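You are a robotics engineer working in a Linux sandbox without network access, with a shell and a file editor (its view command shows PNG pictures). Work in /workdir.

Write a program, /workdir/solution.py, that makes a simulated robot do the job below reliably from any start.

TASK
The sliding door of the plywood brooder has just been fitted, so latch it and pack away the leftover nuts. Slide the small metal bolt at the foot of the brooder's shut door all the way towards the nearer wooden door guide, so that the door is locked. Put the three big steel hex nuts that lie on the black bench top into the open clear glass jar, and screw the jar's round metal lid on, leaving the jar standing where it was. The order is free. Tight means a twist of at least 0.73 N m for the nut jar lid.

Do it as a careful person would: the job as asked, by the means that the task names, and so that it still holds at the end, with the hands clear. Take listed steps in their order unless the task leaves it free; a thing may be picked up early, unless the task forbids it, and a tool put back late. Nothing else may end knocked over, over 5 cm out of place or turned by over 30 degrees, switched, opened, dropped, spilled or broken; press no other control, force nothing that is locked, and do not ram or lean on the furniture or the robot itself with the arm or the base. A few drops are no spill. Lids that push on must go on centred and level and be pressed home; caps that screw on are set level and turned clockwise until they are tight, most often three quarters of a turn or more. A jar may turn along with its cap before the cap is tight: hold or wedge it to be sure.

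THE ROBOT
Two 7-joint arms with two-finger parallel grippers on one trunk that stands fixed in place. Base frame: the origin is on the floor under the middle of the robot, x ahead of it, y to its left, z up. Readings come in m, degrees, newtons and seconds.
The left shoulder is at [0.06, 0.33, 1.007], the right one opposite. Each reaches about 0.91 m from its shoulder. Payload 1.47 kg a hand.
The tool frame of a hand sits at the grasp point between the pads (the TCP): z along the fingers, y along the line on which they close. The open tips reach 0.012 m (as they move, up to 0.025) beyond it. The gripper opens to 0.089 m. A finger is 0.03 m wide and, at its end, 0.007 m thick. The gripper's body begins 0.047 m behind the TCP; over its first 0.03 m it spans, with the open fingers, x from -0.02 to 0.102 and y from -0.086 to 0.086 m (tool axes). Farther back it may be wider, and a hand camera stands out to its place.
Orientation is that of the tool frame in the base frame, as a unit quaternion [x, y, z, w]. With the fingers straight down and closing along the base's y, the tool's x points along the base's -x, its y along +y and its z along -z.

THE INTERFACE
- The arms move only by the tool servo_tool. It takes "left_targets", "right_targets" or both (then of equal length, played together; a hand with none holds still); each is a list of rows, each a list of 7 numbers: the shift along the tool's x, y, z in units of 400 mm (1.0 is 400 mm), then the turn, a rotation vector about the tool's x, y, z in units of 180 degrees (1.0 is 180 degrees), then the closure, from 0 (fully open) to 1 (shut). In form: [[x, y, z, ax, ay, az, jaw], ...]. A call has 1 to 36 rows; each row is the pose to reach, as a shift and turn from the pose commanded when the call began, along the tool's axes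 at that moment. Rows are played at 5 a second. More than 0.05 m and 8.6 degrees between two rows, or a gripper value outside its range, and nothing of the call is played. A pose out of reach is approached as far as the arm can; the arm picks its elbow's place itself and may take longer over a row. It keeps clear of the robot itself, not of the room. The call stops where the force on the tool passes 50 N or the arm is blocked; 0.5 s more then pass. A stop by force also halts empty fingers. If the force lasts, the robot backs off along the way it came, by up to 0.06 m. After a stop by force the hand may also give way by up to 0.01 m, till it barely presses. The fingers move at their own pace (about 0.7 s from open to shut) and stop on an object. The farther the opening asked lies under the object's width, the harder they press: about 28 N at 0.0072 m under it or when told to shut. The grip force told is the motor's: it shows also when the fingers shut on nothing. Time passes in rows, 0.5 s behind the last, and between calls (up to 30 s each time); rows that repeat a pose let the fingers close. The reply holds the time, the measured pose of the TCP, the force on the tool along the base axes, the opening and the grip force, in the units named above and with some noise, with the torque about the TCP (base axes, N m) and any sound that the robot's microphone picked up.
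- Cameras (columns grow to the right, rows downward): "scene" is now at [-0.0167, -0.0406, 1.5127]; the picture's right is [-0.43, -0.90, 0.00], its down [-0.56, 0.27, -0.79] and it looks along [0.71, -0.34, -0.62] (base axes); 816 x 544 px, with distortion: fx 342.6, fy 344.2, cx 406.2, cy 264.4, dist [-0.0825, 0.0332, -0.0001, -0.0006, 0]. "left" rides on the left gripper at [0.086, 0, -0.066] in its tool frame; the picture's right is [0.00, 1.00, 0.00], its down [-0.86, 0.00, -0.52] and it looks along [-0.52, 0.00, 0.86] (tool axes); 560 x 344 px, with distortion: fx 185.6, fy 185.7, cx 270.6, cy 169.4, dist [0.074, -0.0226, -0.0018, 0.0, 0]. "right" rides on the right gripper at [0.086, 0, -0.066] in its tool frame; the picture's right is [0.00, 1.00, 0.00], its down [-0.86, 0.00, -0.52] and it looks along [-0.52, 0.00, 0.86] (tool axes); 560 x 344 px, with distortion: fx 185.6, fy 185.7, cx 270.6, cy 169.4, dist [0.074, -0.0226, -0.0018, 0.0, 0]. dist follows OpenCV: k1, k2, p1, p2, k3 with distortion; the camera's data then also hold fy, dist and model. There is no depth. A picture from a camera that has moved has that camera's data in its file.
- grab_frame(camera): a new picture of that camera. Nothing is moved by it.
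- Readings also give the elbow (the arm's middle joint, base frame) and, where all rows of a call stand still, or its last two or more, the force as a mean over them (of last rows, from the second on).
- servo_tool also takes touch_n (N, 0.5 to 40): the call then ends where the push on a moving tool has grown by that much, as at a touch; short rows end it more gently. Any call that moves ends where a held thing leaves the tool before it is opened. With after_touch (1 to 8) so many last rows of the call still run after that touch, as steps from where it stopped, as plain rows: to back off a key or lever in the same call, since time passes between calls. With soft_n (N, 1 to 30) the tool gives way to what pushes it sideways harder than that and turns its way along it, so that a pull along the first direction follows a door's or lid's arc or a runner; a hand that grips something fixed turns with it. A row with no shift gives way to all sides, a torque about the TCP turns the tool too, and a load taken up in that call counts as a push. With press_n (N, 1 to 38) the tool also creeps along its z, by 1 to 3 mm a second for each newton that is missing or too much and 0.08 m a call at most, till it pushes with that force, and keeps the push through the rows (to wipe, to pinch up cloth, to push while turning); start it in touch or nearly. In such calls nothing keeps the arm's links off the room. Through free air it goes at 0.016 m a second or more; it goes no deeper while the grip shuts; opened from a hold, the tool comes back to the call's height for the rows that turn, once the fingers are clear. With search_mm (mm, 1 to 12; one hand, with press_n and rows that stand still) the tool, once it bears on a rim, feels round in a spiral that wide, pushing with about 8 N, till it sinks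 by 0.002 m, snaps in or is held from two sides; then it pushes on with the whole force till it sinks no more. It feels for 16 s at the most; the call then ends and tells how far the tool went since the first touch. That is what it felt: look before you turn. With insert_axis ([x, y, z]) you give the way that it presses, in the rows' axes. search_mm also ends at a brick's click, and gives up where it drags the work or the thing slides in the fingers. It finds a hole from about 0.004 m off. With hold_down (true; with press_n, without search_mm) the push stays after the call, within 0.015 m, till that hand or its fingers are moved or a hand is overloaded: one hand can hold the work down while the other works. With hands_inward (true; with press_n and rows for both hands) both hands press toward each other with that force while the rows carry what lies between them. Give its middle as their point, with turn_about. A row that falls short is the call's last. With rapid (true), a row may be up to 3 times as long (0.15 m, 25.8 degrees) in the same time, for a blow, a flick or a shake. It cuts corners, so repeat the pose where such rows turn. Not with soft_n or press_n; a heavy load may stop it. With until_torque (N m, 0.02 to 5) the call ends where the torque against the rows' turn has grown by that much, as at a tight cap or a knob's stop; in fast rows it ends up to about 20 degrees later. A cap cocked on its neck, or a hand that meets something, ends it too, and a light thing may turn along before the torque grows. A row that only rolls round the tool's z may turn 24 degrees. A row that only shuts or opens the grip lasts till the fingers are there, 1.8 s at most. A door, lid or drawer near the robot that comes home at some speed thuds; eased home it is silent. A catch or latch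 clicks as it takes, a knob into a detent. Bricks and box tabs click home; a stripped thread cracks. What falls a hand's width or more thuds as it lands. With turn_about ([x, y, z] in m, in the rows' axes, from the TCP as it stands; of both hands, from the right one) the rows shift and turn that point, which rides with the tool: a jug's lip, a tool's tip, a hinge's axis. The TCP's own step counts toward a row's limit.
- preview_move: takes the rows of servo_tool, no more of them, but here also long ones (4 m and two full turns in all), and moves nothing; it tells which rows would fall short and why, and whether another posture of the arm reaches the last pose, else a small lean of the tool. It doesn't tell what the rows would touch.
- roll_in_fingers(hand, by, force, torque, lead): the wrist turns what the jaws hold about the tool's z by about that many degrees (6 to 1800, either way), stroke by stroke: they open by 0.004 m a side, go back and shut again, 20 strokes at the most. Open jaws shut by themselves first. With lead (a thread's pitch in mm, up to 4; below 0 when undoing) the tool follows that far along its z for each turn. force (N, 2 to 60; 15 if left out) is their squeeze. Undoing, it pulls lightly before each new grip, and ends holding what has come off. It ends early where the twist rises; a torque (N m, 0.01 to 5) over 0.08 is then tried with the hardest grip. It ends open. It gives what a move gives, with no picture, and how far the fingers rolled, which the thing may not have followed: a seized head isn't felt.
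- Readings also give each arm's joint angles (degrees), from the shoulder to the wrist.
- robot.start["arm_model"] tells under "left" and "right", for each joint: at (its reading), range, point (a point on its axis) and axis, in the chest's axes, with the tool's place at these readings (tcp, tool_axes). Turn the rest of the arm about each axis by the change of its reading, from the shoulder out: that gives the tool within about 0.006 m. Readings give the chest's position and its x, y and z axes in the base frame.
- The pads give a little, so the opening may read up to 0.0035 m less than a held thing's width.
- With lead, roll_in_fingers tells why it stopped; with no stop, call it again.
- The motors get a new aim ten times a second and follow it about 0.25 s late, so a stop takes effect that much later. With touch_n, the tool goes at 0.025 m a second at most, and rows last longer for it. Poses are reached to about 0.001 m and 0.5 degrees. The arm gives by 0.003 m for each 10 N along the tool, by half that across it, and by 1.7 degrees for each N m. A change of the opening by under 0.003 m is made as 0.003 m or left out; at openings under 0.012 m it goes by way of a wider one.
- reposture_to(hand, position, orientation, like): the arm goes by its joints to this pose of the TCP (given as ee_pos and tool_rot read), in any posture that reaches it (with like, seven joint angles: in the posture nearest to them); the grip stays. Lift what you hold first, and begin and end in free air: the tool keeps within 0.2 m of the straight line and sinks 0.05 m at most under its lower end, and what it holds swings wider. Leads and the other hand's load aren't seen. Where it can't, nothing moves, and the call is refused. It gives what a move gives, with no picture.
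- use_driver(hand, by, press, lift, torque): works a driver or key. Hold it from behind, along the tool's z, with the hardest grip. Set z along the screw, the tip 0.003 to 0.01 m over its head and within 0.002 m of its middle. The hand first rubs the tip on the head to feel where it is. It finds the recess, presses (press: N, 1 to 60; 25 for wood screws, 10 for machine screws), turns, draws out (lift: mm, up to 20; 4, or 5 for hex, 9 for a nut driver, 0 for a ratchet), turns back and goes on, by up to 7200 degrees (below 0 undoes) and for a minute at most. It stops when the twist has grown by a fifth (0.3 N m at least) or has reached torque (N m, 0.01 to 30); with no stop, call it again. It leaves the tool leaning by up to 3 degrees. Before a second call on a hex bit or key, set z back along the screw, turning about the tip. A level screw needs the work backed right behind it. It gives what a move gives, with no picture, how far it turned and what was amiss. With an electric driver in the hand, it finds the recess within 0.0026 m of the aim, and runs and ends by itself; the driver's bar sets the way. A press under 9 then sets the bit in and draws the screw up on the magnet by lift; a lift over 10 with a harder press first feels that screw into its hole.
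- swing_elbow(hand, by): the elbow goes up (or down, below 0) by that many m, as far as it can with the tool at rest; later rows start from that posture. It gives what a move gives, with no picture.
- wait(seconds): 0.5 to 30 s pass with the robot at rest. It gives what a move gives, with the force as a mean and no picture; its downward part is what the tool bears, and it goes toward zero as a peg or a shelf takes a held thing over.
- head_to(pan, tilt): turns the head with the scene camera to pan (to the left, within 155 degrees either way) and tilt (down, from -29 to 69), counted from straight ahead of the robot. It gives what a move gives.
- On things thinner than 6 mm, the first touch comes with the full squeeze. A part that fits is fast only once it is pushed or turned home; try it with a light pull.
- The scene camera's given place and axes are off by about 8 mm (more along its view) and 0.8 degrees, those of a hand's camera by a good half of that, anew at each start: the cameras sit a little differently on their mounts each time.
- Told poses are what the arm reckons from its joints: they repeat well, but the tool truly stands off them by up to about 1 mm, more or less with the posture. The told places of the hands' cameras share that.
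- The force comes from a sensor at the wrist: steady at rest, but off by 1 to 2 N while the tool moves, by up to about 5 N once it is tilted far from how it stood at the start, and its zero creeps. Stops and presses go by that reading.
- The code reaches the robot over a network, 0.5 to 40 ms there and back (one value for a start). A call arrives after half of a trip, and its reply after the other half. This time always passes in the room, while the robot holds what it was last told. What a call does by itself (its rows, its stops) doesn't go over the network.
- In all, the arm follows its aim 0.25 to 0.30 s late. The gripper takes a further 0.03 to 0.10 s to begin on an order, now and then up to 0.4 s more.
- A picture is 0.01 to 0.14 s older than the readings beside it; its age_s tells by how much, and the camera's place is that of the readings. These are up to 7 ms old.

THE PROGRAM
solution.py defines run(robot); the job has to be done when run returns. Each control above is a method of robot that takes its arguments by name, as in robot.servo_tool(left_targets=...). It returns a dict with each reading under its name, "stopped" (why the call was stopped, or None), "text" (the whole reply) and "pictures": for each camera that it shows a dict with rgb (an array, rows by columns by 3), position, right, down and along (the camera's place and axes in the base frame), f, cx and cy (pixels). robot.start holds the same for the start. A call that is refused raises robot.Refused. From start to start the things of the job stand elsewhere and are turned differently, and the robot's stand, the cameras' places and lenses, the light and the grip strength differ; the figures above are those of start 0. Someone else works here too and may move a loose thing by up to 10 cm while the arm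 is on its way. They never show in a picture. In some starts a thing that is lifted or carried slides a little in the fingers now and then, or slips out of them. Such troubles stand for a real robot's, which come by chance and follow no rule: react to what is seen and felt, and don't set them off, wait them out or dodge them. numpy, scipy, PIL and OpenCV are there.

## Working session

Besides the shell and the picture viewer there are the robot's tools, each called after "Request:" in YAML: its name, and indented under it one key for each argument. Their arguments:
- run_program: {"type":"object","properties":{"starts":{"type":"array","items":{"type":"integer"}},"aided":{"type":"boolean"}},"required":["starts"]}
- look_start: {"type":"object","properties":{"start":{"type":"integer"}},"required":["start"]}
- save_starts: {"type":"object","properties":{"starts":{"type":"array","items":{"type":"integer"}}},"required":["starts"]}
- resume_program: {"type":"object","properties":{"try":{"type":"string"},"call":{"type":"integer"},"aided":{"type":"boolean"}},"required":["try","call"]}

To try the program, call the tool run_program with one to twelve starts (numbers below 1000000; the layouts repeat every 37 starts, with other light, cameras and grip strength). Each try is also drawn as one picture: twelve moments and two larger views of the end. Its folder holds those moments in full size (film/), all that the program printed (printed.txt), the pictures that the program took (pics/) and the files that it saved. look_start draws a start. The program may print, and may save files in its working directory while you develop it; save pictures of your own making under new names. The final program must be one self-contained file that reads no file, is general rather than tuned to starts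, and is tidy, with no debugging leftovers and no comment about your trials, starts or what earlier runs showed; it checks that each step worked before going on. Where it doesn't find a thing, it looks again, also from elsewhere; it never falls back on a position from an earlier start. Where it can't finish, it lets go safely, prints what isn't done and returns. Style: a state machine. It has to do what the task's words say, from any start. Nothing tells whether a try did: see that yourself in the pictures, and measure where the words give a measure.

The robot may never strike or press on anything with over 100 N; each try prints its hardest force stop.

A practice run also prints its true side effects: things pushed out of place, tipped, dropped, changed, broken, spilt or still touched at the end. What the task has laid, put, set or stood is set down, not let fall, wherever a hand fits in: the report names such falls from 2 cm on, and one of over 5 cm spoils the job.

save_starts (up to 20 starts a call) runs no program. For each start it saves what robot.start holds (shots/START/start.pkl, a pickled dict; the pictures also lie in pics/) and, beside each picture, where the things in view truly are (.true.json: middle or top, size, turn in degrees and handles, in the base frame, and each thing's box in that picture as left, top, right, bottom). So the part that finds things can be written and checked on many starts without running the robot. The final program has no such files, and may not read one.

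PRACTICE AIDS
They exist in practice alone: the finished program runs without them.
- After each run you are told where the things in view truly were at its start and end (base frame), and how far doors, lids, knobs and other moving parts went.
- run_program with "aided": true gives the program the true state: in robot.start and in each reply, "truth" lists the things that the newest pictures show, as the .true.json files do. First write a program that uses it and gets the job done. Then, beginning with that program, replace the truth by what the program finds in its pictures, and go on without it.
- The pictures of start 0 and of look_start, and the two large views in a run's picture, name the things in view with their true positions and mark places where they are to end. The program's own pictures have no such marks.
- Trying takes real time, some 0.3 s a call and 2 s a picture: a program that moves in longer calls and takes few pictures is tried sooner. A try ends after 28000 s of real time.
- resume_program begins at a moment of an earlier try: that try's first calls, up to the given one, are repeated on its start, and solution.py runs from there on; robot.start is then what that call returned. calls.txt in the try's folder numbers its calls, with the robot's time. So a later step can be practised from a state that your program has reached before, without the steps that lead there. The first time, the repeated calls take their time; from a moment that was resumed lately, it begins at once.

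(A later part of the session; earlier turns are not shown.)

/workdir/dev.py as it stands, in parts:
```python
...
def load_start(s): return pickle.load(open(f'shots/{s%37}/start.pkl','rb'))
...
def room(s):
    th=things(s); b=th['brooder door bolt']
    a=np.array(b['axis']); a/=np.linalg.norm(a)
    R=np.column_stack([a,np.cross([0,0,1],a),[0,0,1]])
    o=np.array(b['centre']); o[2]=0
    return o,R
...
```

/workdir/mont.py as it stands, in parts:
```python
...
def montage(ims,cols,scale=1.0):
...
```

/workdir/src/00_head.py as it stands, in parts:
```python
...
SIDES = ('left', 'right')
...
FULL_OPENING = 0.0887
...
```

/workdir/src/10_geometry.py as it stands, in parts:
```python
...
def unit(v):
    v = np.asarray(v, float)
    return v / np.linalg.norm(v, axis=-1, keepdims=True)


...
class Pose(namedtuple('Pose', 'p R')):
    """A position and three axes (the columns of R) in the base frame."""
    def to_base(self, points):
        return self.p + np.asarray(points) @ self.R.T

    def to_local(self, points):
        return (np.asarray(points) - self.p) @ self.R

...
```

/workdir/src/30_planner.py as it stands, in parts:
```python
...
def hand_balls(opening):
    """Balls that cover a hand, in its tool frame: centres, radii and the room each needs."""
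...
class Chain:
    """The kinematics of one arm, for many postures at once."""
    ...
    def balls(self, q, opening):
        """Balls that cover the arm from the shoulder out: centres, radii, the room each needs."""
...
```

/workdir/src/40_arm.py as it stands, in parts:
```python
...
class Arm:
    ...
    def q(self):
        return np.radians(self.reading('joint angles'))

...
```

```bash
cd /workdir && cat src/30_planner.py src/40_arm.py
```

```text
# ---------------------------------------------------------------- planning

def hand_balls(opening):
    """Balls that cover a hand, in its tool frame: centres, radii and the room each needs."""
    y, tip = opening / 2, tip_reach(opening)
    balls = [(0.088, 0, -0.073, 0.024, 0.004), (0.06, 0, -0.1, 0.014, 0.004)]
    for s in (-1, 1):
        balls += [(x, s * (y + 0.004), tip - z, 0.004, 0.0)
                  for x in (-0.011, 0.011) for z in (0.004, 0.016, 0.028)]
        balls += [(0, s * (y + 0.011), tip - 0.046, 0.012, 0.002),
                  (0, s * (y + 0.026), tip - 0.061, 0.013, 0.003),
                  (0, s * (y + 0.028), tip - 0.086, 0.015, 0.003)]
        balls += [(0, s * 0.018, z, 0.039, 0.004) for z in (-0.087, -0.12)]
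        balls += [(x, s * 0.03, -0.064, 0.016, 0.002) for x in (-0.016, 0.016)]
    balls = np.array(balls)
    return balls[:, :3], balls[:, 3], balls[:, 4]


class Chain:
    """The kinematics of one arm, for many postures at once."""

    LEVER = 0.25        # weighs angles against distances

    def __init__(self, start, side):
        model = start['arm_model'][side]
        chest = Pose(np.array(start['chest position']), np.array(start['chest axes']).T)
        self.read_at = np.radians(model['at'])
        self.axes = unit(np.array(model['axis']) @ chest.R.T)
        self.points = chest.to_base(model['point'])
        tool_axes = Rotation.from_matrix(chest.R @ np.array(model['tool_axes']).T).as_matrix()
        self.tool = Pose(chest.to_base(model['tcp']), tool_axes)
        self.low, self.high = np.radians(model['range']).T
        self.shoulder = self.points[1]

    def forward(self, q):
        """The TCPs, the tool axes, and a point and an axis for each joint."""
        spin, shift = np.tile(np.eye(3), (len(q), 1, 1)), np.zeros((len(q), 3))
        points, axes = [], []
        for j in range(7):
            points.append(spin @ self.points[j] + shift)
            axes.append(spin @ self.axes[j])
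            spin = spin @ turn(self.axes[j], q[:, j] - self.read_at[j])
            shift = points[j] - spin @ self.points[j]
        return (spin @ self.tool.p + shift, spin @ self.tool.R,
                np.stack(points, 1), np.stack(axes, 1))

    def pose(self, q):
        p, R, _, _ = self.forward(q[None])
        return Pose(p[0], R[0])

    def jacobian(self, q):
        p, R, points, axes = self.forward(q)
        rows = np.concatenate([np.cross(axes, p[:, None] - points), self.LEVER * axes], 2)
        return p, R, rows.transpose(0, 2, 1)

    def solve(self, p, R, q, rounds, margin=0.0):
        """Least-motion inverse kinematics, as the arm's own servo does it."""
        for left in range(rounds, -1, -1):
            now_p, now_R, jac = self.jacobian(q)
            error = np.hstack([p - now_p, self.LEVER * rotvec(R @ now_R.transpose(0, 2, 1))])
            miss = np.linalg.norm(error, axis=1)
            if not left or miss.max() < 3e-4:
                return q, miss < 1.5e-3
            back = jac.transpose(0, 2, 1)
            step = (back @ np.linalg.solve(jac @ back + 2e-4 * np.eye(6), error[..., None]))[..., 0]
            step *= np.minimum(1, 0.4 / (np.abs(step).max(1, keepdims=True) + 1e-9))
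            q = np.clip(q + step, self.low + margin, self.high - margin)

    def ease(self, q):
        """How far postures are from the joints' ends and from a singular stretch; 1 is ample."""
        to_end = np.minimum(q - self.low, self.high - q).min(1)
        weakest = np.linalg.svd(self.jacobian(q)[2], compute_uv=False)[:, -1]
        return np.minimum((to_end - 6 * DEG) / (20 * DEG), (weakest - 0.02) / 0.04)

    def balls(self, q, opening):
        """Balls that cover the arm from the shoulder out: centres, radii, the room each needs."""
        p, R, points, axes = self.forward(q)
        shoulder, upper, elbow, wrist, flange = (points[:, j] for j in (1, 2, 3, 4, 6))
        fore = axes[:, 4] * np.sign(np.sum(axes[:, 4] * (wrist - elbow), 1))[:, None]
        links = [(shoulder + s * 0.08 * axes[:, 1], 0.07) for s in (-1, 1)]
        links += [(0.6 * shoulder + 0.4 * upper, 0.075), (0.3 * shoulder + 0.7 * upper, 0.065)]
        links += [(elbow + s * 0.06 * axes[:, 3], 0.06) for s in (-1, 1)]
        links += [(wrist - d * fore, 0.057) for d in (0.27, 0.2, 0.13)]
        links += [(wrist - d * fore + s * w * axes[:, 5], 0.05)
                  for d, w in ((0.07, 0.035), (0.0, 0.045)) for s in (-1, 1)]
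        links += [(flange - d * R[:, :, 2], r) for d, r in ((0.1, 0.05), (0.05, 0.046), (0, 0.043))]
        centres, radii, room = hand_balls(opening)
        return (np.concatenate([np.stack([c for c, _ in links], 1),
                                p[:, None] + centres @ R.transpose(0, 2, 1)], 1),
                np.concatenate([[r for _, r in links], radii]),
                np.concatenate([np.full(len(links), 0.012), room]))


class Space:
    """What one arm has to keep clear of: the brooder, the bench, the robot and upright things."""

    UPPER_ARM, WRIST = 4, 9     # the counts of an arm's balls before its elbow and its wrist

    def __init__(self, chain, opening, frame, bench, things, other_arm):
        self.chain, self.opening, self.frame, self.bench = chain, opening, frame, bench
        self.other_arm = other_arm
        robot = [(-0.08, 0.0, 0.06, 1.42), (-0.06, 0.0, 0.11, 1.62)]
        self.posts = np.array(robot + [(p[0], p[1], radius, top) for p, radius, top in things])
        self.post_feet = np.where(np.arange(len(self.posts)) == 1, 1.42, 0.0)

    def gaps(self, q):
        """For each posture the least spare room of all balls, and of those above the fingers."""
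        centres, radii, room = self.chain.balls(q, self.opening)
        over = np.abs(self.frame.to_local(centres)[:, :, None] - SOLIDS.reshape(-1, 3, 2).mean(2))
        over -= np.diff(SOLIDS.reshape(-1, 3, 2))[..., 0] / 2
        gap = (np.linalg.norm(np.maximum(over, 0), axis=3) + np.minimum(over.max(3), 0)).min(2)
        gap = np.minimum(gap, centres[..., 2] - self.bench)
        out = np.linalg.norm(centres[:, :, None, :2] - self.posts[:, :2], axis=3) - self.posts[:, 2]
        above = np.maximum(centres[..., 2:] - self.posts[:, 3], self.post_feet - centres[..., 2:])
        to_post = np.hypot(np.maximum(out, 0), np.maximum(above, 0))
        gap = np.minimum(gap, (to_post + np.minimum(np.maximum(out, above), 0)).min(2))
        if self.other_arm is not None:
            others, sizes = self.other_arm
            squares = (centres ** 2).sum(2)[..., None] - 2 * centres @ others.T + (others ** 2).sum(1)
            gap = np.minimum(gap, (np.sqrt(np.abs(squares)) - sizes).min(2))
        own = np.linalg.norm(centres[:, self.WRIST:, None] - centres[:, None, :self.UPPER_ARM], axis=3)
        own = (own - radii[:self.UPPER_ARM]).min(2)
        gap[:, self.WRIST:] = np.minimum(gap[:, self.WRIST:], own)
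        gap -= radii + room
        return gap.min(1), gap[:, room > 0].min(1)


Option = namedtuple('Option', 'cost poses')
Plan = namedtuple('Plan', 'cost poses route end')


class Planner:
    """Picks one of several tool paths, and a posture in which the arm can follow it."""

    def __init__(self, space, rng):
        self.space, self.chain, self.rng = space, space.chain, rng

    def trace(self, q, paths, tolerance=0.0):
        """Runs postures along tool paths: those that get through, their end and their strain."""
        alive, strain = np.arange(len(q)), np.zeros(len(q))
        for leg in range(len(paths[0])):
            if not len(alive):
                break
            from_p, from_R, _, _ = self.chain.forward(q)
            shift = np.array([paths[i][leg].p for i in alive]) - from_p
            spin = rotvec(from_R.transpose(0, 2, 1) @ np.array([paths[i][leg].R for i in alive]))
            size = max(np.linalg.norm(shift, axis=1).max() / 0.025,
                       np.linalg.norm(spin, axis=1).max() / (10 * DEG))
            steps = int(size) + 1
            for step in range(1, steps + 1):
                share = step / steps
                R = from_R @ Rotation.from_rotvec(share * spin).as_matrix()
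                q, good = self.chain.solve(from_p + share * shift, R, q, 4)
                least, body = self.space.gaps(q)
                ease = self.chain.ease(q)
                excused = leg == 0 and step < steps and step <= 3
                good &= (least > (tolerance if excused else 0)) & (excused | (ease > 0))
                strain = np.maximum(strain, 2 * (1 - np.clip(body / 0.03, 0, 1)) ** 2
                                    + 2 * (1 - np.clip(ease, 0, 1)) ** 2)
                alive, q, strain, from_p, from_R, shift, spin = (
                    a[good] for a in (alive, q, strain, from_p, from_R, shift, spin))
                if not len(alive):
                    break
        return alive, q, strain

    def direct(self, q, options):
        """The plans that need straight tool moves only, the best first."""
        tolerance = min(0.0, self.space.gaps(q[None])[0][0]) - 0.002
        alive, ends, strain = self.trace(np.tile(q, (len(options), 1)),
                                         [o.poses for o in options], tolerance)
        plans = [Plan(options[i].cost + s + 0.15 * np.linalg.norm(end - q), options[i].poses, [], end)
                 for i, end, s in zip(alive, ends, strain)]
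        return sorted(plans, key=lambda plan: plan.cost)

    def postured(self, q, options, seeds=700):
        """The plans that begin in a posture of their own, the best first, not yet routed."""
        picks = np.arange(max(seeds, len(options))) % len(options)
        guesses = 0.85 * self.rng.uniform(self.chain.low, self.chain.high, (len(picks), 7))
        near = self.rng.random(len(picks)) < 0.4
        guesses[near] = q + 0.3 * guesses[near]
        firsts, good = self.chain.solve(np.array([options[i].poses[0].p for i in picks]),
                                        np.array([options[i].poses[0].R for i in picks]),
                                        guesses, 30, 15 * DEG)
        picks, firsts = picks[good], firsts[good]
        if not len(picks):
            return []
        alive, ends, strain = self.trace(firsts, [options[i].poses for i in picks])
        plans = [Plan(options[picks[i]].cost + s + 0.8 + 0.15 * np.linalg.norm(firsts[i] - q),
                      options[picks[i]].poses, [firsts[i]], end)
                 for i, end, s in zip(alive, ends, strain)]
        return sorted(plans, key=lambda plan: plan.cost)

    def choose(self, q, options):
        """The best plan that the arm can get to from posture q, or None."""
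        plans = self.direct(q, options)[:1]
        if not plans or plans[0].cost > min(o.cost for o in options) + 1.2:
            plans = sorted(plans + self.postured(q, options)[:6], key=lambda plan: plan.cost)
        for plan in plans:
            route = self.route(q, plan.route[0]) if plan.route else []
            if route is not None:
                return plan._replace(route=route)
        return None

    def route(self, start, goal):
        """Postures that lead from start to goal by straight joint moves, or None."""
        end_gaps, end_heights = self.space.gaps(np.array([start, goal]))[0], self.heights(start, goal)

        def free(a, b):
            count = int(np.abs(b - a).max() / (4 * DEG)) + 2
            q = np.linspace(a, b, count)
            need = np.full(count, 0.025)
            for end, gap in zip((start, goal), end_gaps):
                need = np.minimum(need, gap - 0.002 + 0.03 * np.linalg.norm(q - end, axis=1))
            lowest = min(end_heights.min(), self.space.bench + JAR_HEIGHT + 0.07) - 0.02
            return np.all(self.space.gaps(q)[0] > need) and self.heights(*q).min() > lowest

        if free(start, goal):
            return [goal]
        trees = [[[start]], [[goal]]]
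        low, high = self.chain.low + 10 * DEG, self.chain.high - 10 * DEG
        for attempt in range(600):
            own, other = trees[attempt % 2], trees[1 - attempt % 2]
            aim = start + self.rng.random() * (goal - start)
            aim = np.clip(aim + self.rng.normal(0, 0.35 + attempt / 400, 7), low, high)
            branch = min(own, key=lambda b: np.linalg.norm(b[-1] - aim))
            aim = branch[-1] + (aim - branch[-1]) * min(1, 1.2 / np.linalg.norm(aim - branch[-1]))
            if not free(branch[-1], aim):
                continue
            own.append(branch + [aim])
            meeting = min(other, key=lambda b: np.linalg.norm(b[-1] - aim))
            if free(aim, meeting[-1]):
                path = (own[-1] + meeting[::-1])[::-1 if attempt % 2 else 1]
                route, at = [], 0
                while at < len(path) - 1:
                    at = next((k for k in range(len(path) - 1, at + 1, -1) if free(path[at], path[k])),
                              at + 1)
                    route.append(path[at])
                return route
        return None

    def heights(self, *postures):
        return self.chain.forward(np.array(postures))[0][:, 2]


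# ---------------------------------------------------------------- moving

class Rig:
    """The robot's controls and its latest readings."""

    def __init__(self, robot):
        self.robot, self.readings = robot, dict(robot.start)

    def call(self, control, **arguments):
        try:
            reply = getattr(self.robot, control)(**arguments)
        except self.robot.Refused as refusal:
            raise Setback(f'{control} was refused: {refusal}') from refusal
        self.readings.update(reply)
        return reply


class Arm:
    """One arm with its gripper and its camera."""

    def __init__(self, rig, side):
        self.rig, self.side = rig, side
        self.chain = Chain(rig.readings, side)
        self.closure = float(np.clip(1 - self.opening / FULL_OPENING, 0, 1))
        self.mount_error = np.zeros(6)

    def reading(self, name):
        return np.array(self.rig.readings[f'{self.side}_{name}'], float)

    @property
    def pose(self):
        return Pose(self.reading('ee_pos'), Rotation.from_quat(self.reading('tool_rot')).as_matrix())

    @property
    def q(self):
        return np.radians(self.reading('joint angles'))

    @property
    def opening(self):
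        return float(self.reading('opening'))

    def holds(self, width):
        """Whether the jaws are squeezing something of about this width."""
        return abs(self.opening - width) < 0.0055 and self.reading('gripper_force') > 8

    def play(self, poses, **options):
        """Runs the tool through close-set poses; tells why it was stopped, or None."""
        for first in range(0, len(poses), 36):
            now = self.pose
            rows = [[*(now.to_local(pose.p) / 0.4), *(rotvec(now.R.T @ pose.R) / np.pi), self.closure]
                    for pose in poses[first:first + 36]]
            rows = {f'{self.side}_targets': np.array(rows).tolist()}
            stopped = self.rig.call('servo_tool', **rows, **options)['stopped']
            if stopped:
                return stopped
        return None

    def slide(self, *goals, step=0.03, settle=1, **options):
        """Moves the tool in straight lines; tells why it was stopped, or None."""
        poses, at = [], self.pose
        for goal in goals:
            distance, angle = at.offset(goal)
            count = int(max(distance / step, angle / (7.5 * DEG))) + 1
            poses += [at.towards(goal, k / count) for k in range(1, count + 1)]
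            at = goal
        return self.play(poses + [at] * settle, **options)

    def move(self, *goals, step=0.03, within=0.002):
        """Moves the tool in straight lines through free air, and makes sure that it arrives."""
        for _ in range(3):
            stopped = self.slide(*goals, step=step)
            if stopped:
                raise Setback(f'the {self.side} hand was {stopped}')
            distance, angle = self.pose.offset(goals[-1])
            if distance < within and angle < 1.5 * DEG:
                return
            if distance > 0.02:
                break
            goals = goals[-1:]
        if distance > 0.004 or angle > 3 * DEG:
            raise Setback(f'the {self.side} hand fell short by {distance:.3f} m')

    def feel(self, goal, force, step=0.004):
        """Moves gently towards a pose; tells whether the tool met something on the way."""
        return bool(self.slide(goal, step=step, touch_n=force))

    def grip(self, opening):
        self.closure = float(np.clip(1 - opening / FULL_OPENING, 0, 1))
        self.play([self.pose] * 4)

    def begin(self, plan):
        """Takes the arm to the first pose of a plan."""
        for q in plan.route:
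            self.reposture(self.q, q)
        self.move(plan.poses[0])

    def reposture(self, start, goal):
        """Goes by the joints, in legs short enough to stay near the way that was checked."""
        legs = int(np.abs(goal - start).max() / (75 * DEG)) + 1
        for q in np.linspace(start, goal, legs + 1)[1:]:
            pose = self.chain.pose(q)
            reply = self.rig.call('reposture_to', hand=self.side, position=pose.p.tolist(),
                                  orientation=Rotation.from_matrix(pose.R).as_quat().tolist(),
                                  like=np.degrees(q).tolist())
            if reply['stopped'] or np.abs(self.q - q).max() > 20 * DEG:
                raise Setback(f'the {self.side} arm did not reach the posture asked')

    def look(self):
        picture = self.rig.call('grab_frame', camera=self.side)['pictures'][self.side]
        return View(picture, self.opening).corrected(self.mount_error)
```

```bash
cd /workdir && cat exp/e6.py dev.py mont.py show.sh
```

```text
import pickle
HAND_CAMERA=np.array([0.086,0,-0.066])
def viewpoints(aim,distance,azimuths,leans):
    out=[]
    for k,az in enumerate(azimuths):
        for j,lean in enumerate(leans):
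            R=hand_axes(az,lean)
            sight=R@np.array([-np.sin(22*DEG),0,np.cos(22*DEG)])
            out.append(Option(0.1*k+0.1*j,[Pose(aim-distance*sight-R@HAND_CAMERA,R)]))
    return out
def run(robot):
    rig=Rig(robot); arms={s:Arm(rig,s) for s in SIDES}; rng=np.random.default_rng(0)
    b=[t for t in robot.start['truth'] if t['name']=='brooder door bolt'][0]
    yaw=np.arctan2(b['axis'][1],b['axis'][0]); frame=level_frame(*b['centre'][:2],yaw)
    C=frame.to_base([0.07,0.21,0.88])
    order=sorted(SIDES,key=lambda s:flat_distance(arms[s].chain.shoulder,C)); w,h=arms[order[0]],arms[order[1]]
    def planner(a):
        o=h if a is w else w
        c,r,_=o.chain.balls(o.q[None],o.opening)
        return Planner(Space(a.chain,FULL_OPENING,frame,BENCH_HEIGHT,[(C,0.2,0.99)],(c[0],r)),rng)
    def go(a,opts,tag):
        t=rig.readings['clock']
        plan=planner(a).choose(a.q,opts)
        if plan is None: print(tag,'NO PLAN'); return False
        a.begin(plan); print(tag,f'cost {plan.cost:.2f} route {len(plan.route)} dq {np.degrees(np.abs(a.q-plan.end).max()):.0f} t {rig.readings["clock"]-t:.1f}',end='; ')
        return True
    out=np.sign(h.chain.shoulder[1])
    opts=[]
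    for x in(0.15,0.25,0.32):
        for y in(0.2,0.3,0.4,0.5):
            p=np.array([x,out*y,1.2])
            for da in(0,-40,40): opts.append(Option(8*max(0,0.55-flat_distance(p,C))+abs(da)/100+h.pose.offset(Pose(p,h.pose.R))[0],[Pose(p,hand_axes(h.pose.azimuth+da*DEG))]))
    go(h,opts,'park')
    views=[]
    spread=np.array([0,-15,15,-30,30])*DEG
    for aim,dist,az,leans in[([0.07,0.2,0.88],0.38,140,[-15,-5,5]),([0.04,0.0,0.94],0.27,90,[20,10,30]),([0.06,0.2,0.88],0.30,20,[-15,-5,-25]),([0.06,0.2,0.88],0.33,-60,[-15,-25,-5])]:
        if go(w,viewpoints(frame.to_base(aim),dist,yaw+az*DEG+spread,np.array(leans)*DEG),'view'):
            w.slide(w.pose); v=w.look(); views.append((v.picture,w.pose.p,w.pose.R))
    pickle.dump(dict(views=views,side=w.side,start={k:v for k,v in robot.start.items()}),open('survey.pkl','wb'))
import json,pickle,numpy as np,cv2,os
from mont import montage
def load_start(s): return pickle.load(open(f'shots/{s%37}/start.pkl','rb'))
def things(s):
    th={'nuts':[]}
    for c in ['scene','left','right']:
        for t in json.load(open(f'shots/{s%37}/pics/000_{c}.true.json'))['things']:
            if 'hex nut' in t['name']:
                if t['centre'] not in th['nuts']: th['nuts'].append(t['centre'])
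            else: th[t['name']]=t
    return th
def room(s):
    th=things(s); b=th['brooder door bolt']
    a=np.array(b['axis']); a/=np.linalg.norm(a)
    R=np.column_stack([a,np.cross([0,0,1],a),[0,0,1]])
    o=np.array(b['centre']); o[2]=0
    return o,R
def proj(c,P):
    P=np.asarray(P,float)-np.array(c['position'])
    x=P@np.array(c['right']);y=P@np.array(c['down']);z=P@np.array(c['along'])
    z=np.where(z<1e-3,np.nan,z)
    x=x/z;y=y/z
    k1,k2,p1,p2,k3=c['dist'];r2=x*x+y*y
    r2=np.where(r2>3.6,np.nan,r2)
    g=1+k1*r2+k2*r2*r2+k3*r2**3
    xd=x*g+2*p1*x*y+p2*(r2+2*x*x); yd=y*g+p1*(r2+2*y*y)+2*p2*x*y
    return np.stack([c['f']*xd+c['cx'],c['fy']*yd+c['cy']],-1)
def rect(c,o,u,v,ur,vr,res):
    U,V=np.meshgrid(np.arange(ur[0],ur[1],res*np.sign(ur[1]-ur[0])),np.arange(vr[0],vr[1],res*np.sign(vr[1]-vr[0])))
    uv=np.nan_to_num(proj(c,o+U[...,None]*u+V[...,None]*v),nan=-10).astype(np.float32)
    return cv2.remap(np.ascontiguousarray(c['rgb'][...,::-1]),uv[...,0],uv[...,1],cv2.INTER_CUBIC)
def grid(im,ur,vr,res,step=0.05):
    im=im.copy()
    for k in range(-40,40):
        t=k*step
        x=int(round((t-ur[0])/res*np.sign(ur[1]-ur[0]))); y=int(round((t-vr[0])/res*np.sign(vr[1]-vr[0])))
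        if 0<=x<im.shape[1]: im[::4,x]=(0,255,0); cv2.putText(im,f'{t*100:.0f}',(x+1,10),0,0.35,(0,255,255),1)
        if 0<=y<im.shape[0]: im[y,::4]=(0,255,0); cv2.putText(im,f'{t*100:.0f}',(1,y-1),0,0.35,(0,255,255),1)
    return im
def loadpic(f):
    c=json.load(open(f[:-4]+'.json')); c['rgb']=cv2.imread(f)[...,::-1].copy(); return c
import sys,cv2,numpy as np
def montage(ims,cols,scale=1.0):
    h=max(i.shape[0] for i in ims); w=max(i.shape[1] for i in ims)
    rows=(len(ims)+cols-1)//cols
    M=np.zeros((rows*h,cols*w,3),np.uint8)
    for k,i in enumerate(ims):
        if i.ndim==2: i=cv2.cvtColor(i,cv2.COLOR_GRAY2BGR)
        M[k//cols*h:k//cols*h+i.shape[0],k%cols*w:k%cols*w+i.shape[1]]=i
    if scale!=1: M=cv2.resize(M,None,fx=scale,fy=scale,interpolation=cv2.INTER_AREA if scale<1 else cv2.INTER_CUBIC)
    return M
if __name__=='__main__':
    out,cols,scale=sys.argv[1],int(sys.argv[2]),float(sys.argv[3])
    cv2.imwrite(out,montage([cv2.imread(f) for f in sys.argv[4:]],cols,scale))
#!/bin/bash
sed 's/ pics \[.*//; s/stopped in row/ROW/g; s/(\(right\|left\) hand)//g; s/the force on the tool changed by as much as was asked/touch/g; s/; the commanded pose now lies on the row.s line, as far along as the tool got//g' $1/printed.txt | cut -c1-${2:-230}
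```

```bash
cd /workdir && ls runs/*/survey.pkl && cat > sv.py <<'EOF'
import pickle,glob,re,numpy as np,cv2
from mont import montage
def surveys():
    out={}
    for f in sorted(glob.glob('runs/00[89]_start*/survey.pkl')):
        out[int(re.search(r'start(\d+)',f).group(1))]=f
    return out
def load(s): return pickle.load(open(surveys()[s],'rb'))
if __name__=='__main__':
    ims=[]
    for s in [0,42,45,46]:
        d=load(s)
        ims+= [np.ascontiguousarray(v[0]['rgb'][...,::-1]) for v in d['views']]
        print(s,len(d['views']))
    cv2.imwrite('v/sv1.png',montage(ims,4,0.9))
EOF
python3 sv.py
```

```text
runs/008_start0/survey.pkl
runs/008_start14/survey.pkl
runs/008_start19/survey.pkl
runs/008_start4/survey.pkl
runs/009_start42/survey.pkl
runs/009_start45/survey.pkl
runs/009_start46/survey.pkl
runs/009_start49/survey.pkl
runs/009_start50/survey.pkl
runs/009_start58/survey.pkl
runs/009_start63/survey.pkl
runs/009_start68/survey.pkl
runs/009_start76/survey.pkl
runs/009_start81/survey.pkl
runs/009_start96/survey.pkl
0 4
42 4
45 4
46 4
```

View /workdir/v/sv1.png

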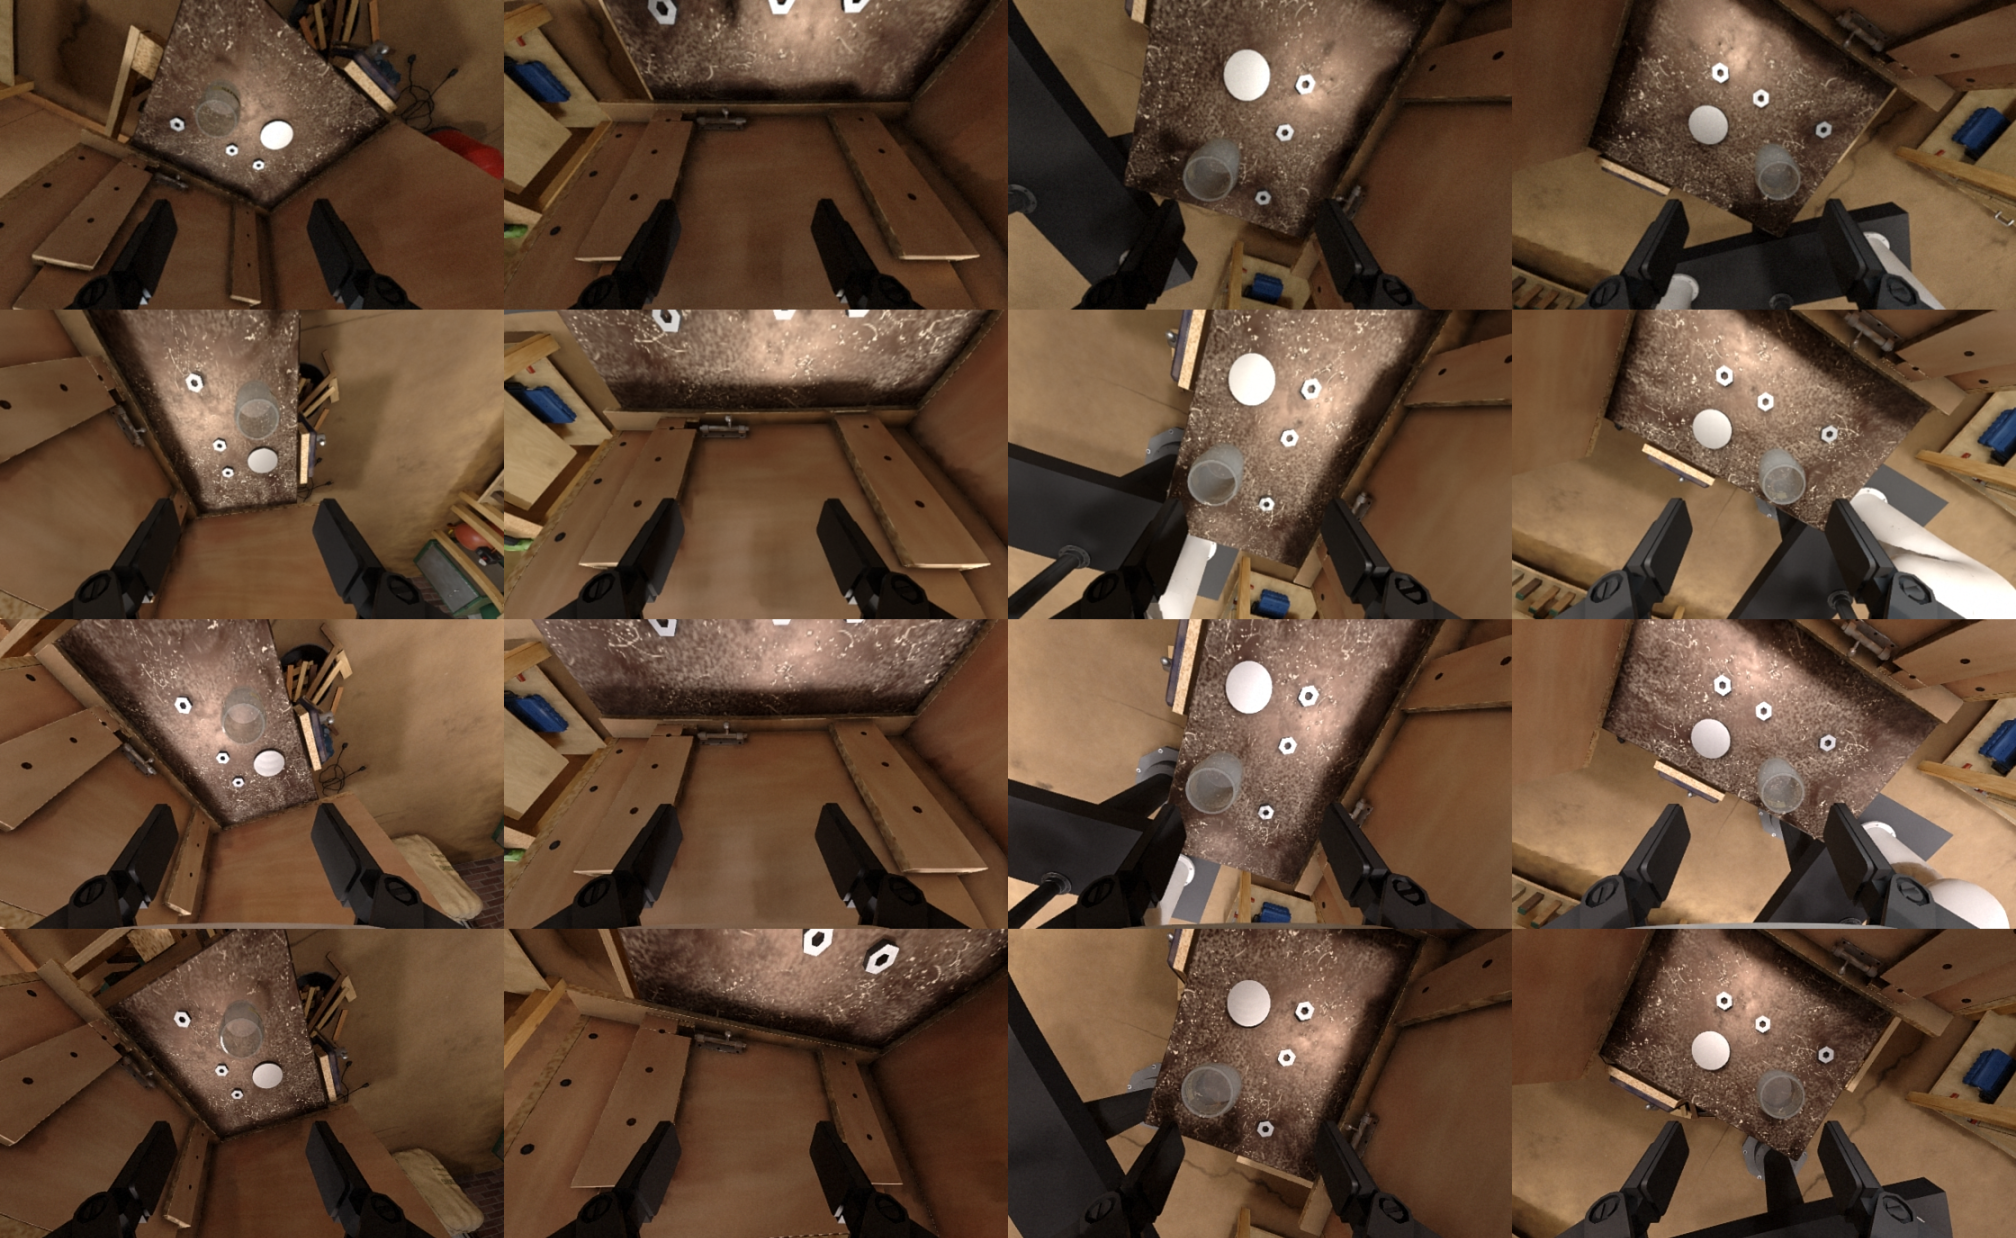

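```bash
cd /workdir && cat > t1.py <<'EOF'
from dev import *
ims=[]
for s in [1,4,9,14,19,34]:
    st=load_start(s)
    row=[]
    for c in ['scene','left','right']:
        im=np.ascontiguousarray(st['pictures'][c]['rgb'][...,::-1])
        if c=='scene': im=cv2.resize(im,(560,373),interpolation=cv2.INTER_AREA)[:344]
        ims.append(im)
cv2.imwrite('v/t1.png',montage(ims,3,0.85))
EOF
python3 t1.py
```

```text
(no output)
```

View /workdir/v/t1.png

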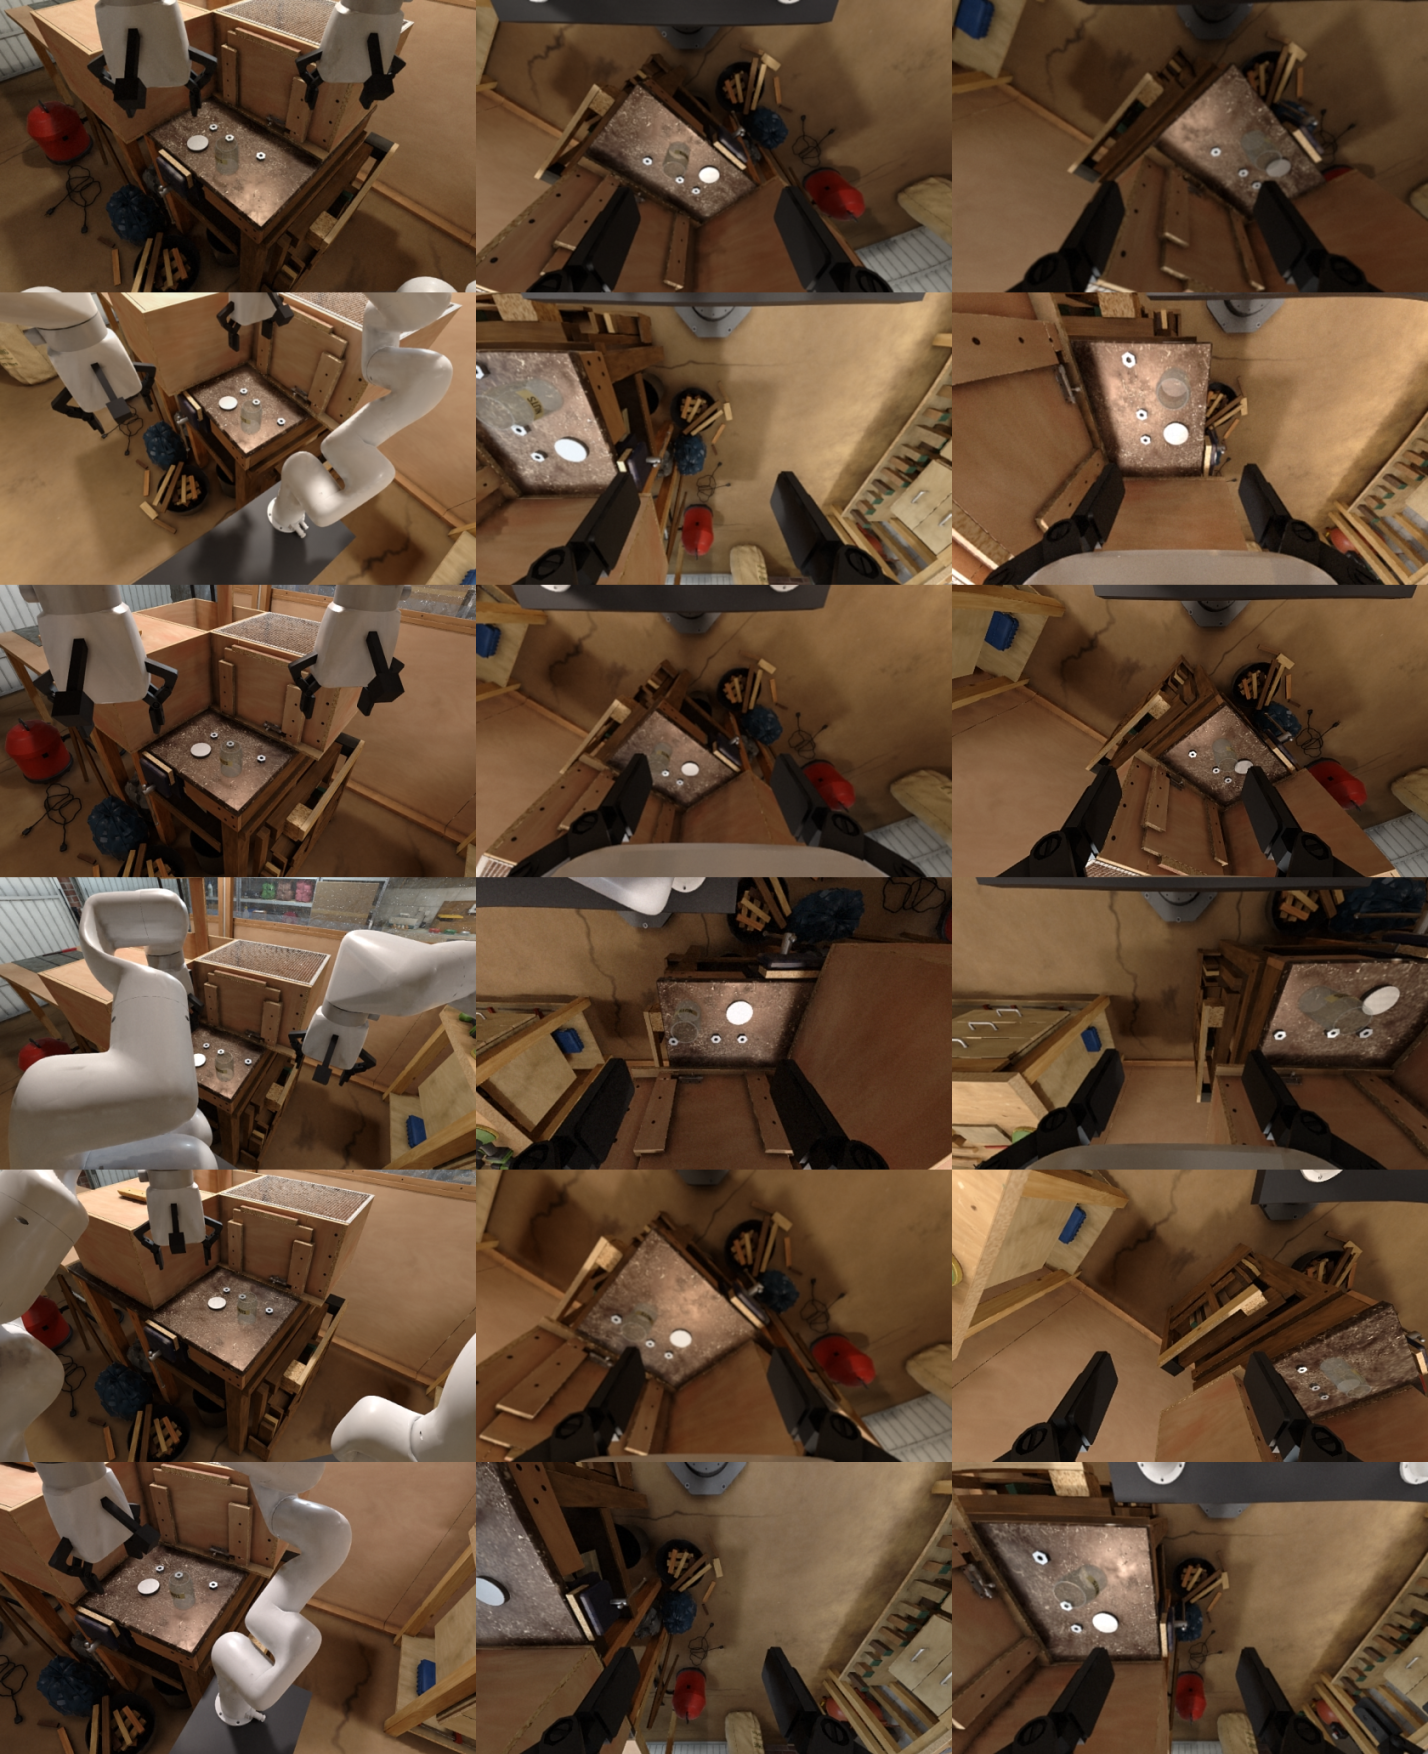

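```bash
cd /workdir && cat > src/20_view.py <<'EOF'


# ---------------------------------------------------------------- cameras

def blur(image, sigma):
    return cv2.GaussianBlur(image, (0, 0), sigma)


def grid_of(centre, half, step):
    """Level points round a centre, as rows along y by columns along x."""
    ticks = np.arange(-round(half / step), round(half / step) + 1) * step
    x, y = np.meshgrid(ticks, ticks)
    return np.asarray(centre) + np.stack([x, y, np.zeros_like(x)], -1)


class View:
    """A picture together with its camera, and with the robot's own parts masked out."""

    def __init__(self, picture, balls=None):
        axes = np.column_stack([picture['right'], picture['down'], picture['along']])
        self.told = Pose(np.array(picture['position'], float), Rotation.from_matrix(axes).as_matrix())
        self.camera = self.told
        self.focal = np.array([picture['f'], picture.get('fy', picture['f'])])
        self.centre = np.array([picture['cx'], picture['cy']])
        self.dist = np.array(picture.get('dist', np.zeros(5)), float)
        self.rgb = np.asarray(picture['rgb'], np.float32)
        self.grey = self.rgb.mean(2)
        self.open = np.ones_like(self.grey) if balls is None else self.unhidden(*balls)

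    def corrected(self, mount_error):
        """Applies a shift and a turn of the camera on its mount, in the camera's own axes."""
        self.camera = Pose(self.told.to_base(mount_error[:3]),
                           self.told.R @ Rotation.from_rotvec(mount_error[3:]).as_matrix())
        return self

    def distort(self, x, y):
        k1, k2, p1, p2, k3 = self.dist
        r2 = x * x + y * y
        gain = 1 + r2 * (k1 + r2 * (k2 + r2 * k3))
        return np.stack([x * gain + 2 * p1 * x * y + p2 * (r2 + 2 * x * x),
                         y * gain + 2 * p2 * x * y + p1 * (r2 + 2 * y * y)], -1)

    def project(self, points):
        """The pixels of points; those far outside the field of view come out as -1000."""
        x, y, z = np.moveaxis(self.camera.to_local(points), -1, 0)
        ahead = np.hypot(x, y) < 1.75 * z
        z = np.where(ahead, z, 1.0)
        return np.where(ahead[..., None], self.distort(x / z, y / z) * self.focal + self.centre, -1000.0)

    def rays(self, pixels):
        aim = (np.asarray(pixels, float) - self.centre) / self.focal
        xy = aim
        for _ in range(8):
            xy = np.clip(xy + aim - self.distort(xy[..., 0], xy[..., 1]), -1.8, 1.8)
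        return unit(np.concatenate([xy, np.ones_like(xy[..., :1])], -1) @ self.camera.R.T)

    def at_height(self, pixels, z):
        """Where the lines of sight through pixels meet a level plane."""
        rays = self.rays(pixels)
        return self.camera.p + rays * (z - self.camera.p[2]) / rays[..., 2:]

    def sample(self, image, points, method=cv2.INTER_LINEAR):
        """The values of an image of this view at points in space; zero outside of it."""
        pixels = self.project(points).astype(np.float32)
        count = pixels.size // 2
        rows = np.resize(pixels, (count // 1024 + 1, 1024, 2))
        values = cv2.remap(image, rows, None, method).reshape(-1, *image.shape[2:])
        return values[:count].reshape(pixels.shape[:-1] + image.shape[2:])

    def shows(self, points):
        return self.sample(self.open, points) > 0.99

    def pixel_size(self, point):
        return np.linalg.norm(point - self.camera.p) / self.focal[0]

    def unhidden(self, centres, radii):
        """One where none of these balls stands in the line of sight, else zero."""
        height, width = self.grey.shape
        pixels = np.stack(np.meshgrid(np.arange(1.5, width, 4), np.arange(1.5, height, 4)), -1)
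        to_ball = centres - self.camera.p
        distance = np.linalg.norm(to_ball, axis=1)
        apart = distance > radii + 0.02
        limit = np.sqrt(1 - ((radii[apart] + 0.004) / distance[apart]) ** 2)
        free = np.all(self.rays(pixels) @ unit(to_ball[apart]).T < limit, axis=2)
        return cv2.resize(free.astype(np.float32), (width, height), interpolation=cv2.INTER_NEAREST)
EOF
cat > lib.py <<'EOF'
import glob
def source(upto='99'):
    return ''.join(open(f).read() for f in sorted(glob.glob('/workdir/src/*.py')) if f.split('/')[-1][:2]<=upto)
exec(source())
from dev import *
import sv
def balls_of(st,qs=None,openings=None):
    cs,rs=[],[]
    for s in SIDES:
        ch=Chain(st,s); q=np.radians(st[s+'_joint angles'])
        c,r,_=ch.balls(q[None],st[s+'_opening']); cs.append(c[0]); rs.append(r)
    return np.concatenate(cs),np.concatenate(rs)
def start_views(st):
    b=balls_of(st)
    return [View(st['pictures'][c],b) for c in ['scene','left','right']]
def true_frame(s):
    o,R=room(s); return Pose(o,R)
def survey_views(s):
    d=sv.load(s); out=[]
    for pic,p,R in d['views']:
        c,r,_=hand_balls(FULL_OPENING)
        out.append(View(pic,(Pose(p,R).to_base(c),r)))
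    return out,d
def bgr(x): return np.ascontiguousarray(np.clip(x,0,255).astype(np.uint8)[...,::-1])
EOF
cat > t2.py <<'EOF'
from lib import *
ims=[]
for s in [4,9,14,34]:
    st=load_start(s); vs=start_views(st)
    for k,v in enumerate(vs):
        im=bgr(v.rgb); im[v.open<0.5]=(im[v.open<0.5]*0.5+np.array([0,90,0])).astype(np.uint8)
        if k==0: im=cv2.resize(im,(560,373),interpolation=cv2.INTER_AREA)[:344]
        ims.append(im)
cv2.imwrite('v/t1.png',montage(ims,3,0.85))
EOF
python3 t2.py
```

```text
(no output)
```

View /workdir/v/t1.png

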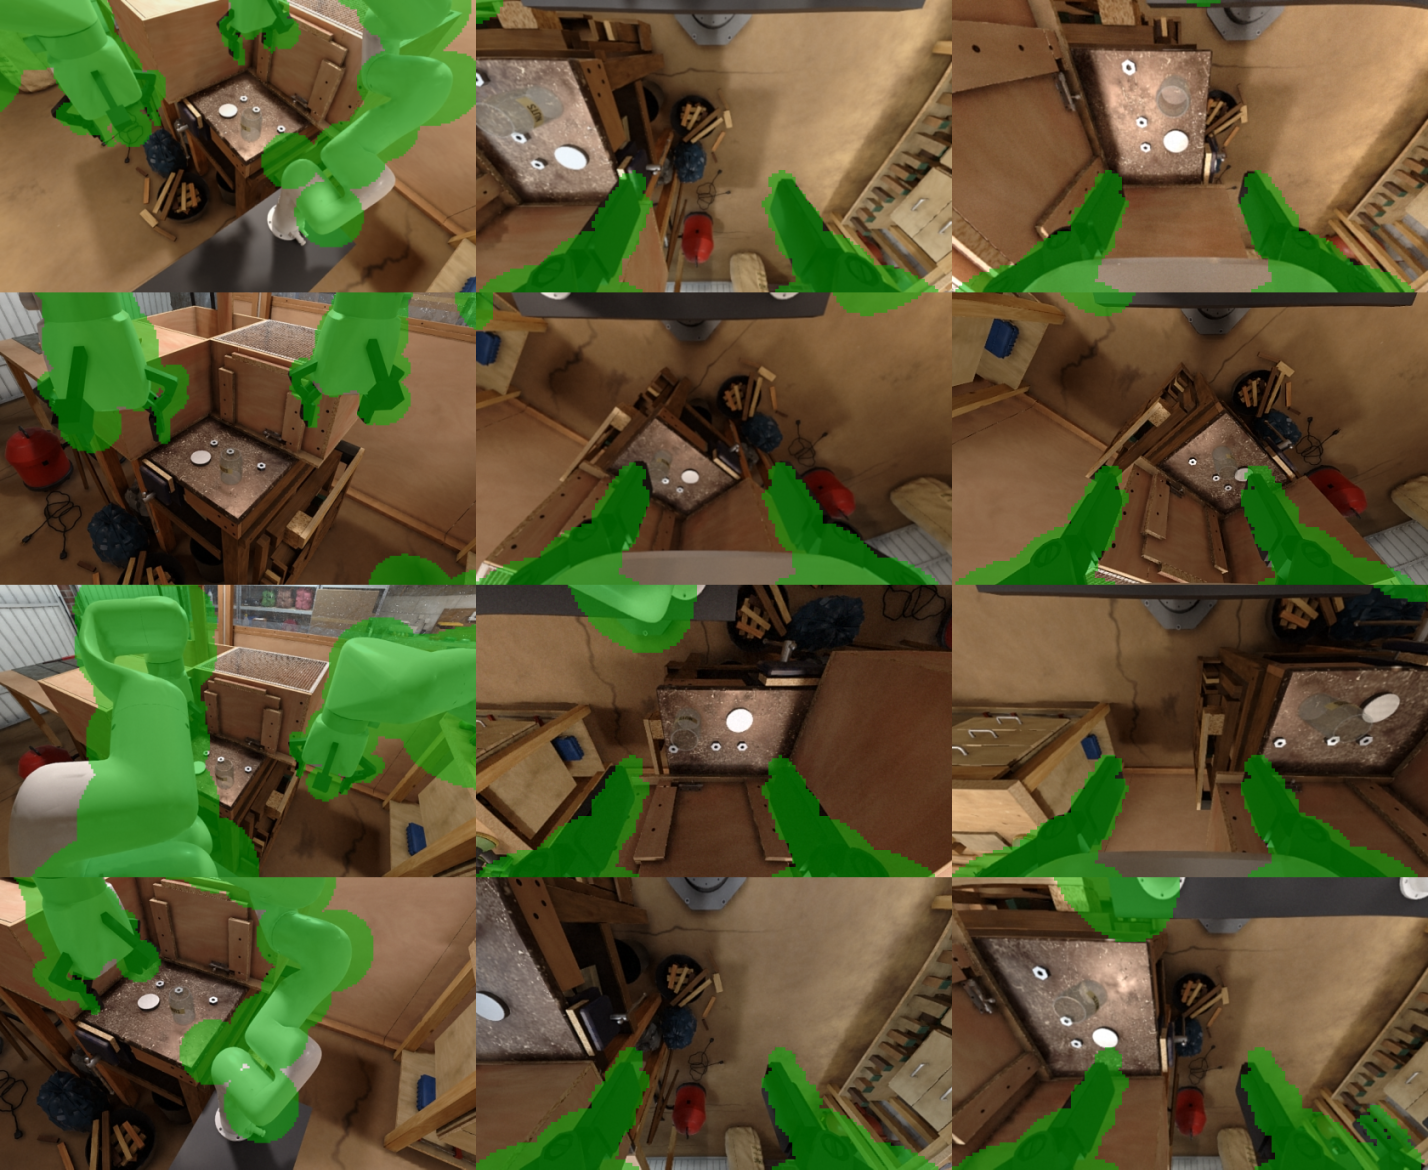

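```bash
cd /workdir && cat > t3.py <<'EOF'
from lib import *
ims=[]
for s in [4,9,14,34,19,31]:
    st=load_start(s); vs=start_views(st); F=true_frame(s)
    P=F.to_base(grid_of([0.07,0.2,0.88],0.5,0.005))[::-1]
    for k,v in enumerate(vs):
        L=np.log(blur(v.rgb,1.5)+4)
        pink=L[...,2]-L[...,1]+0.0*(L[...,0]-L[...,1])
        pink=pink-np.median(pink[v.open>0])
        ok=v.shows(P)
        ims.append(bgr(v.sample(v.rgb,P)*ok[...,None]))
        ims.append((np.clip(128+v.sample(pink,P)*400,0,255)*ok).astype(np.uint8))
cv2.imwrite('v/t1.png',montage(ims,6,1.2))
EOF
python3 t3.py
```

```text
(no output)
```

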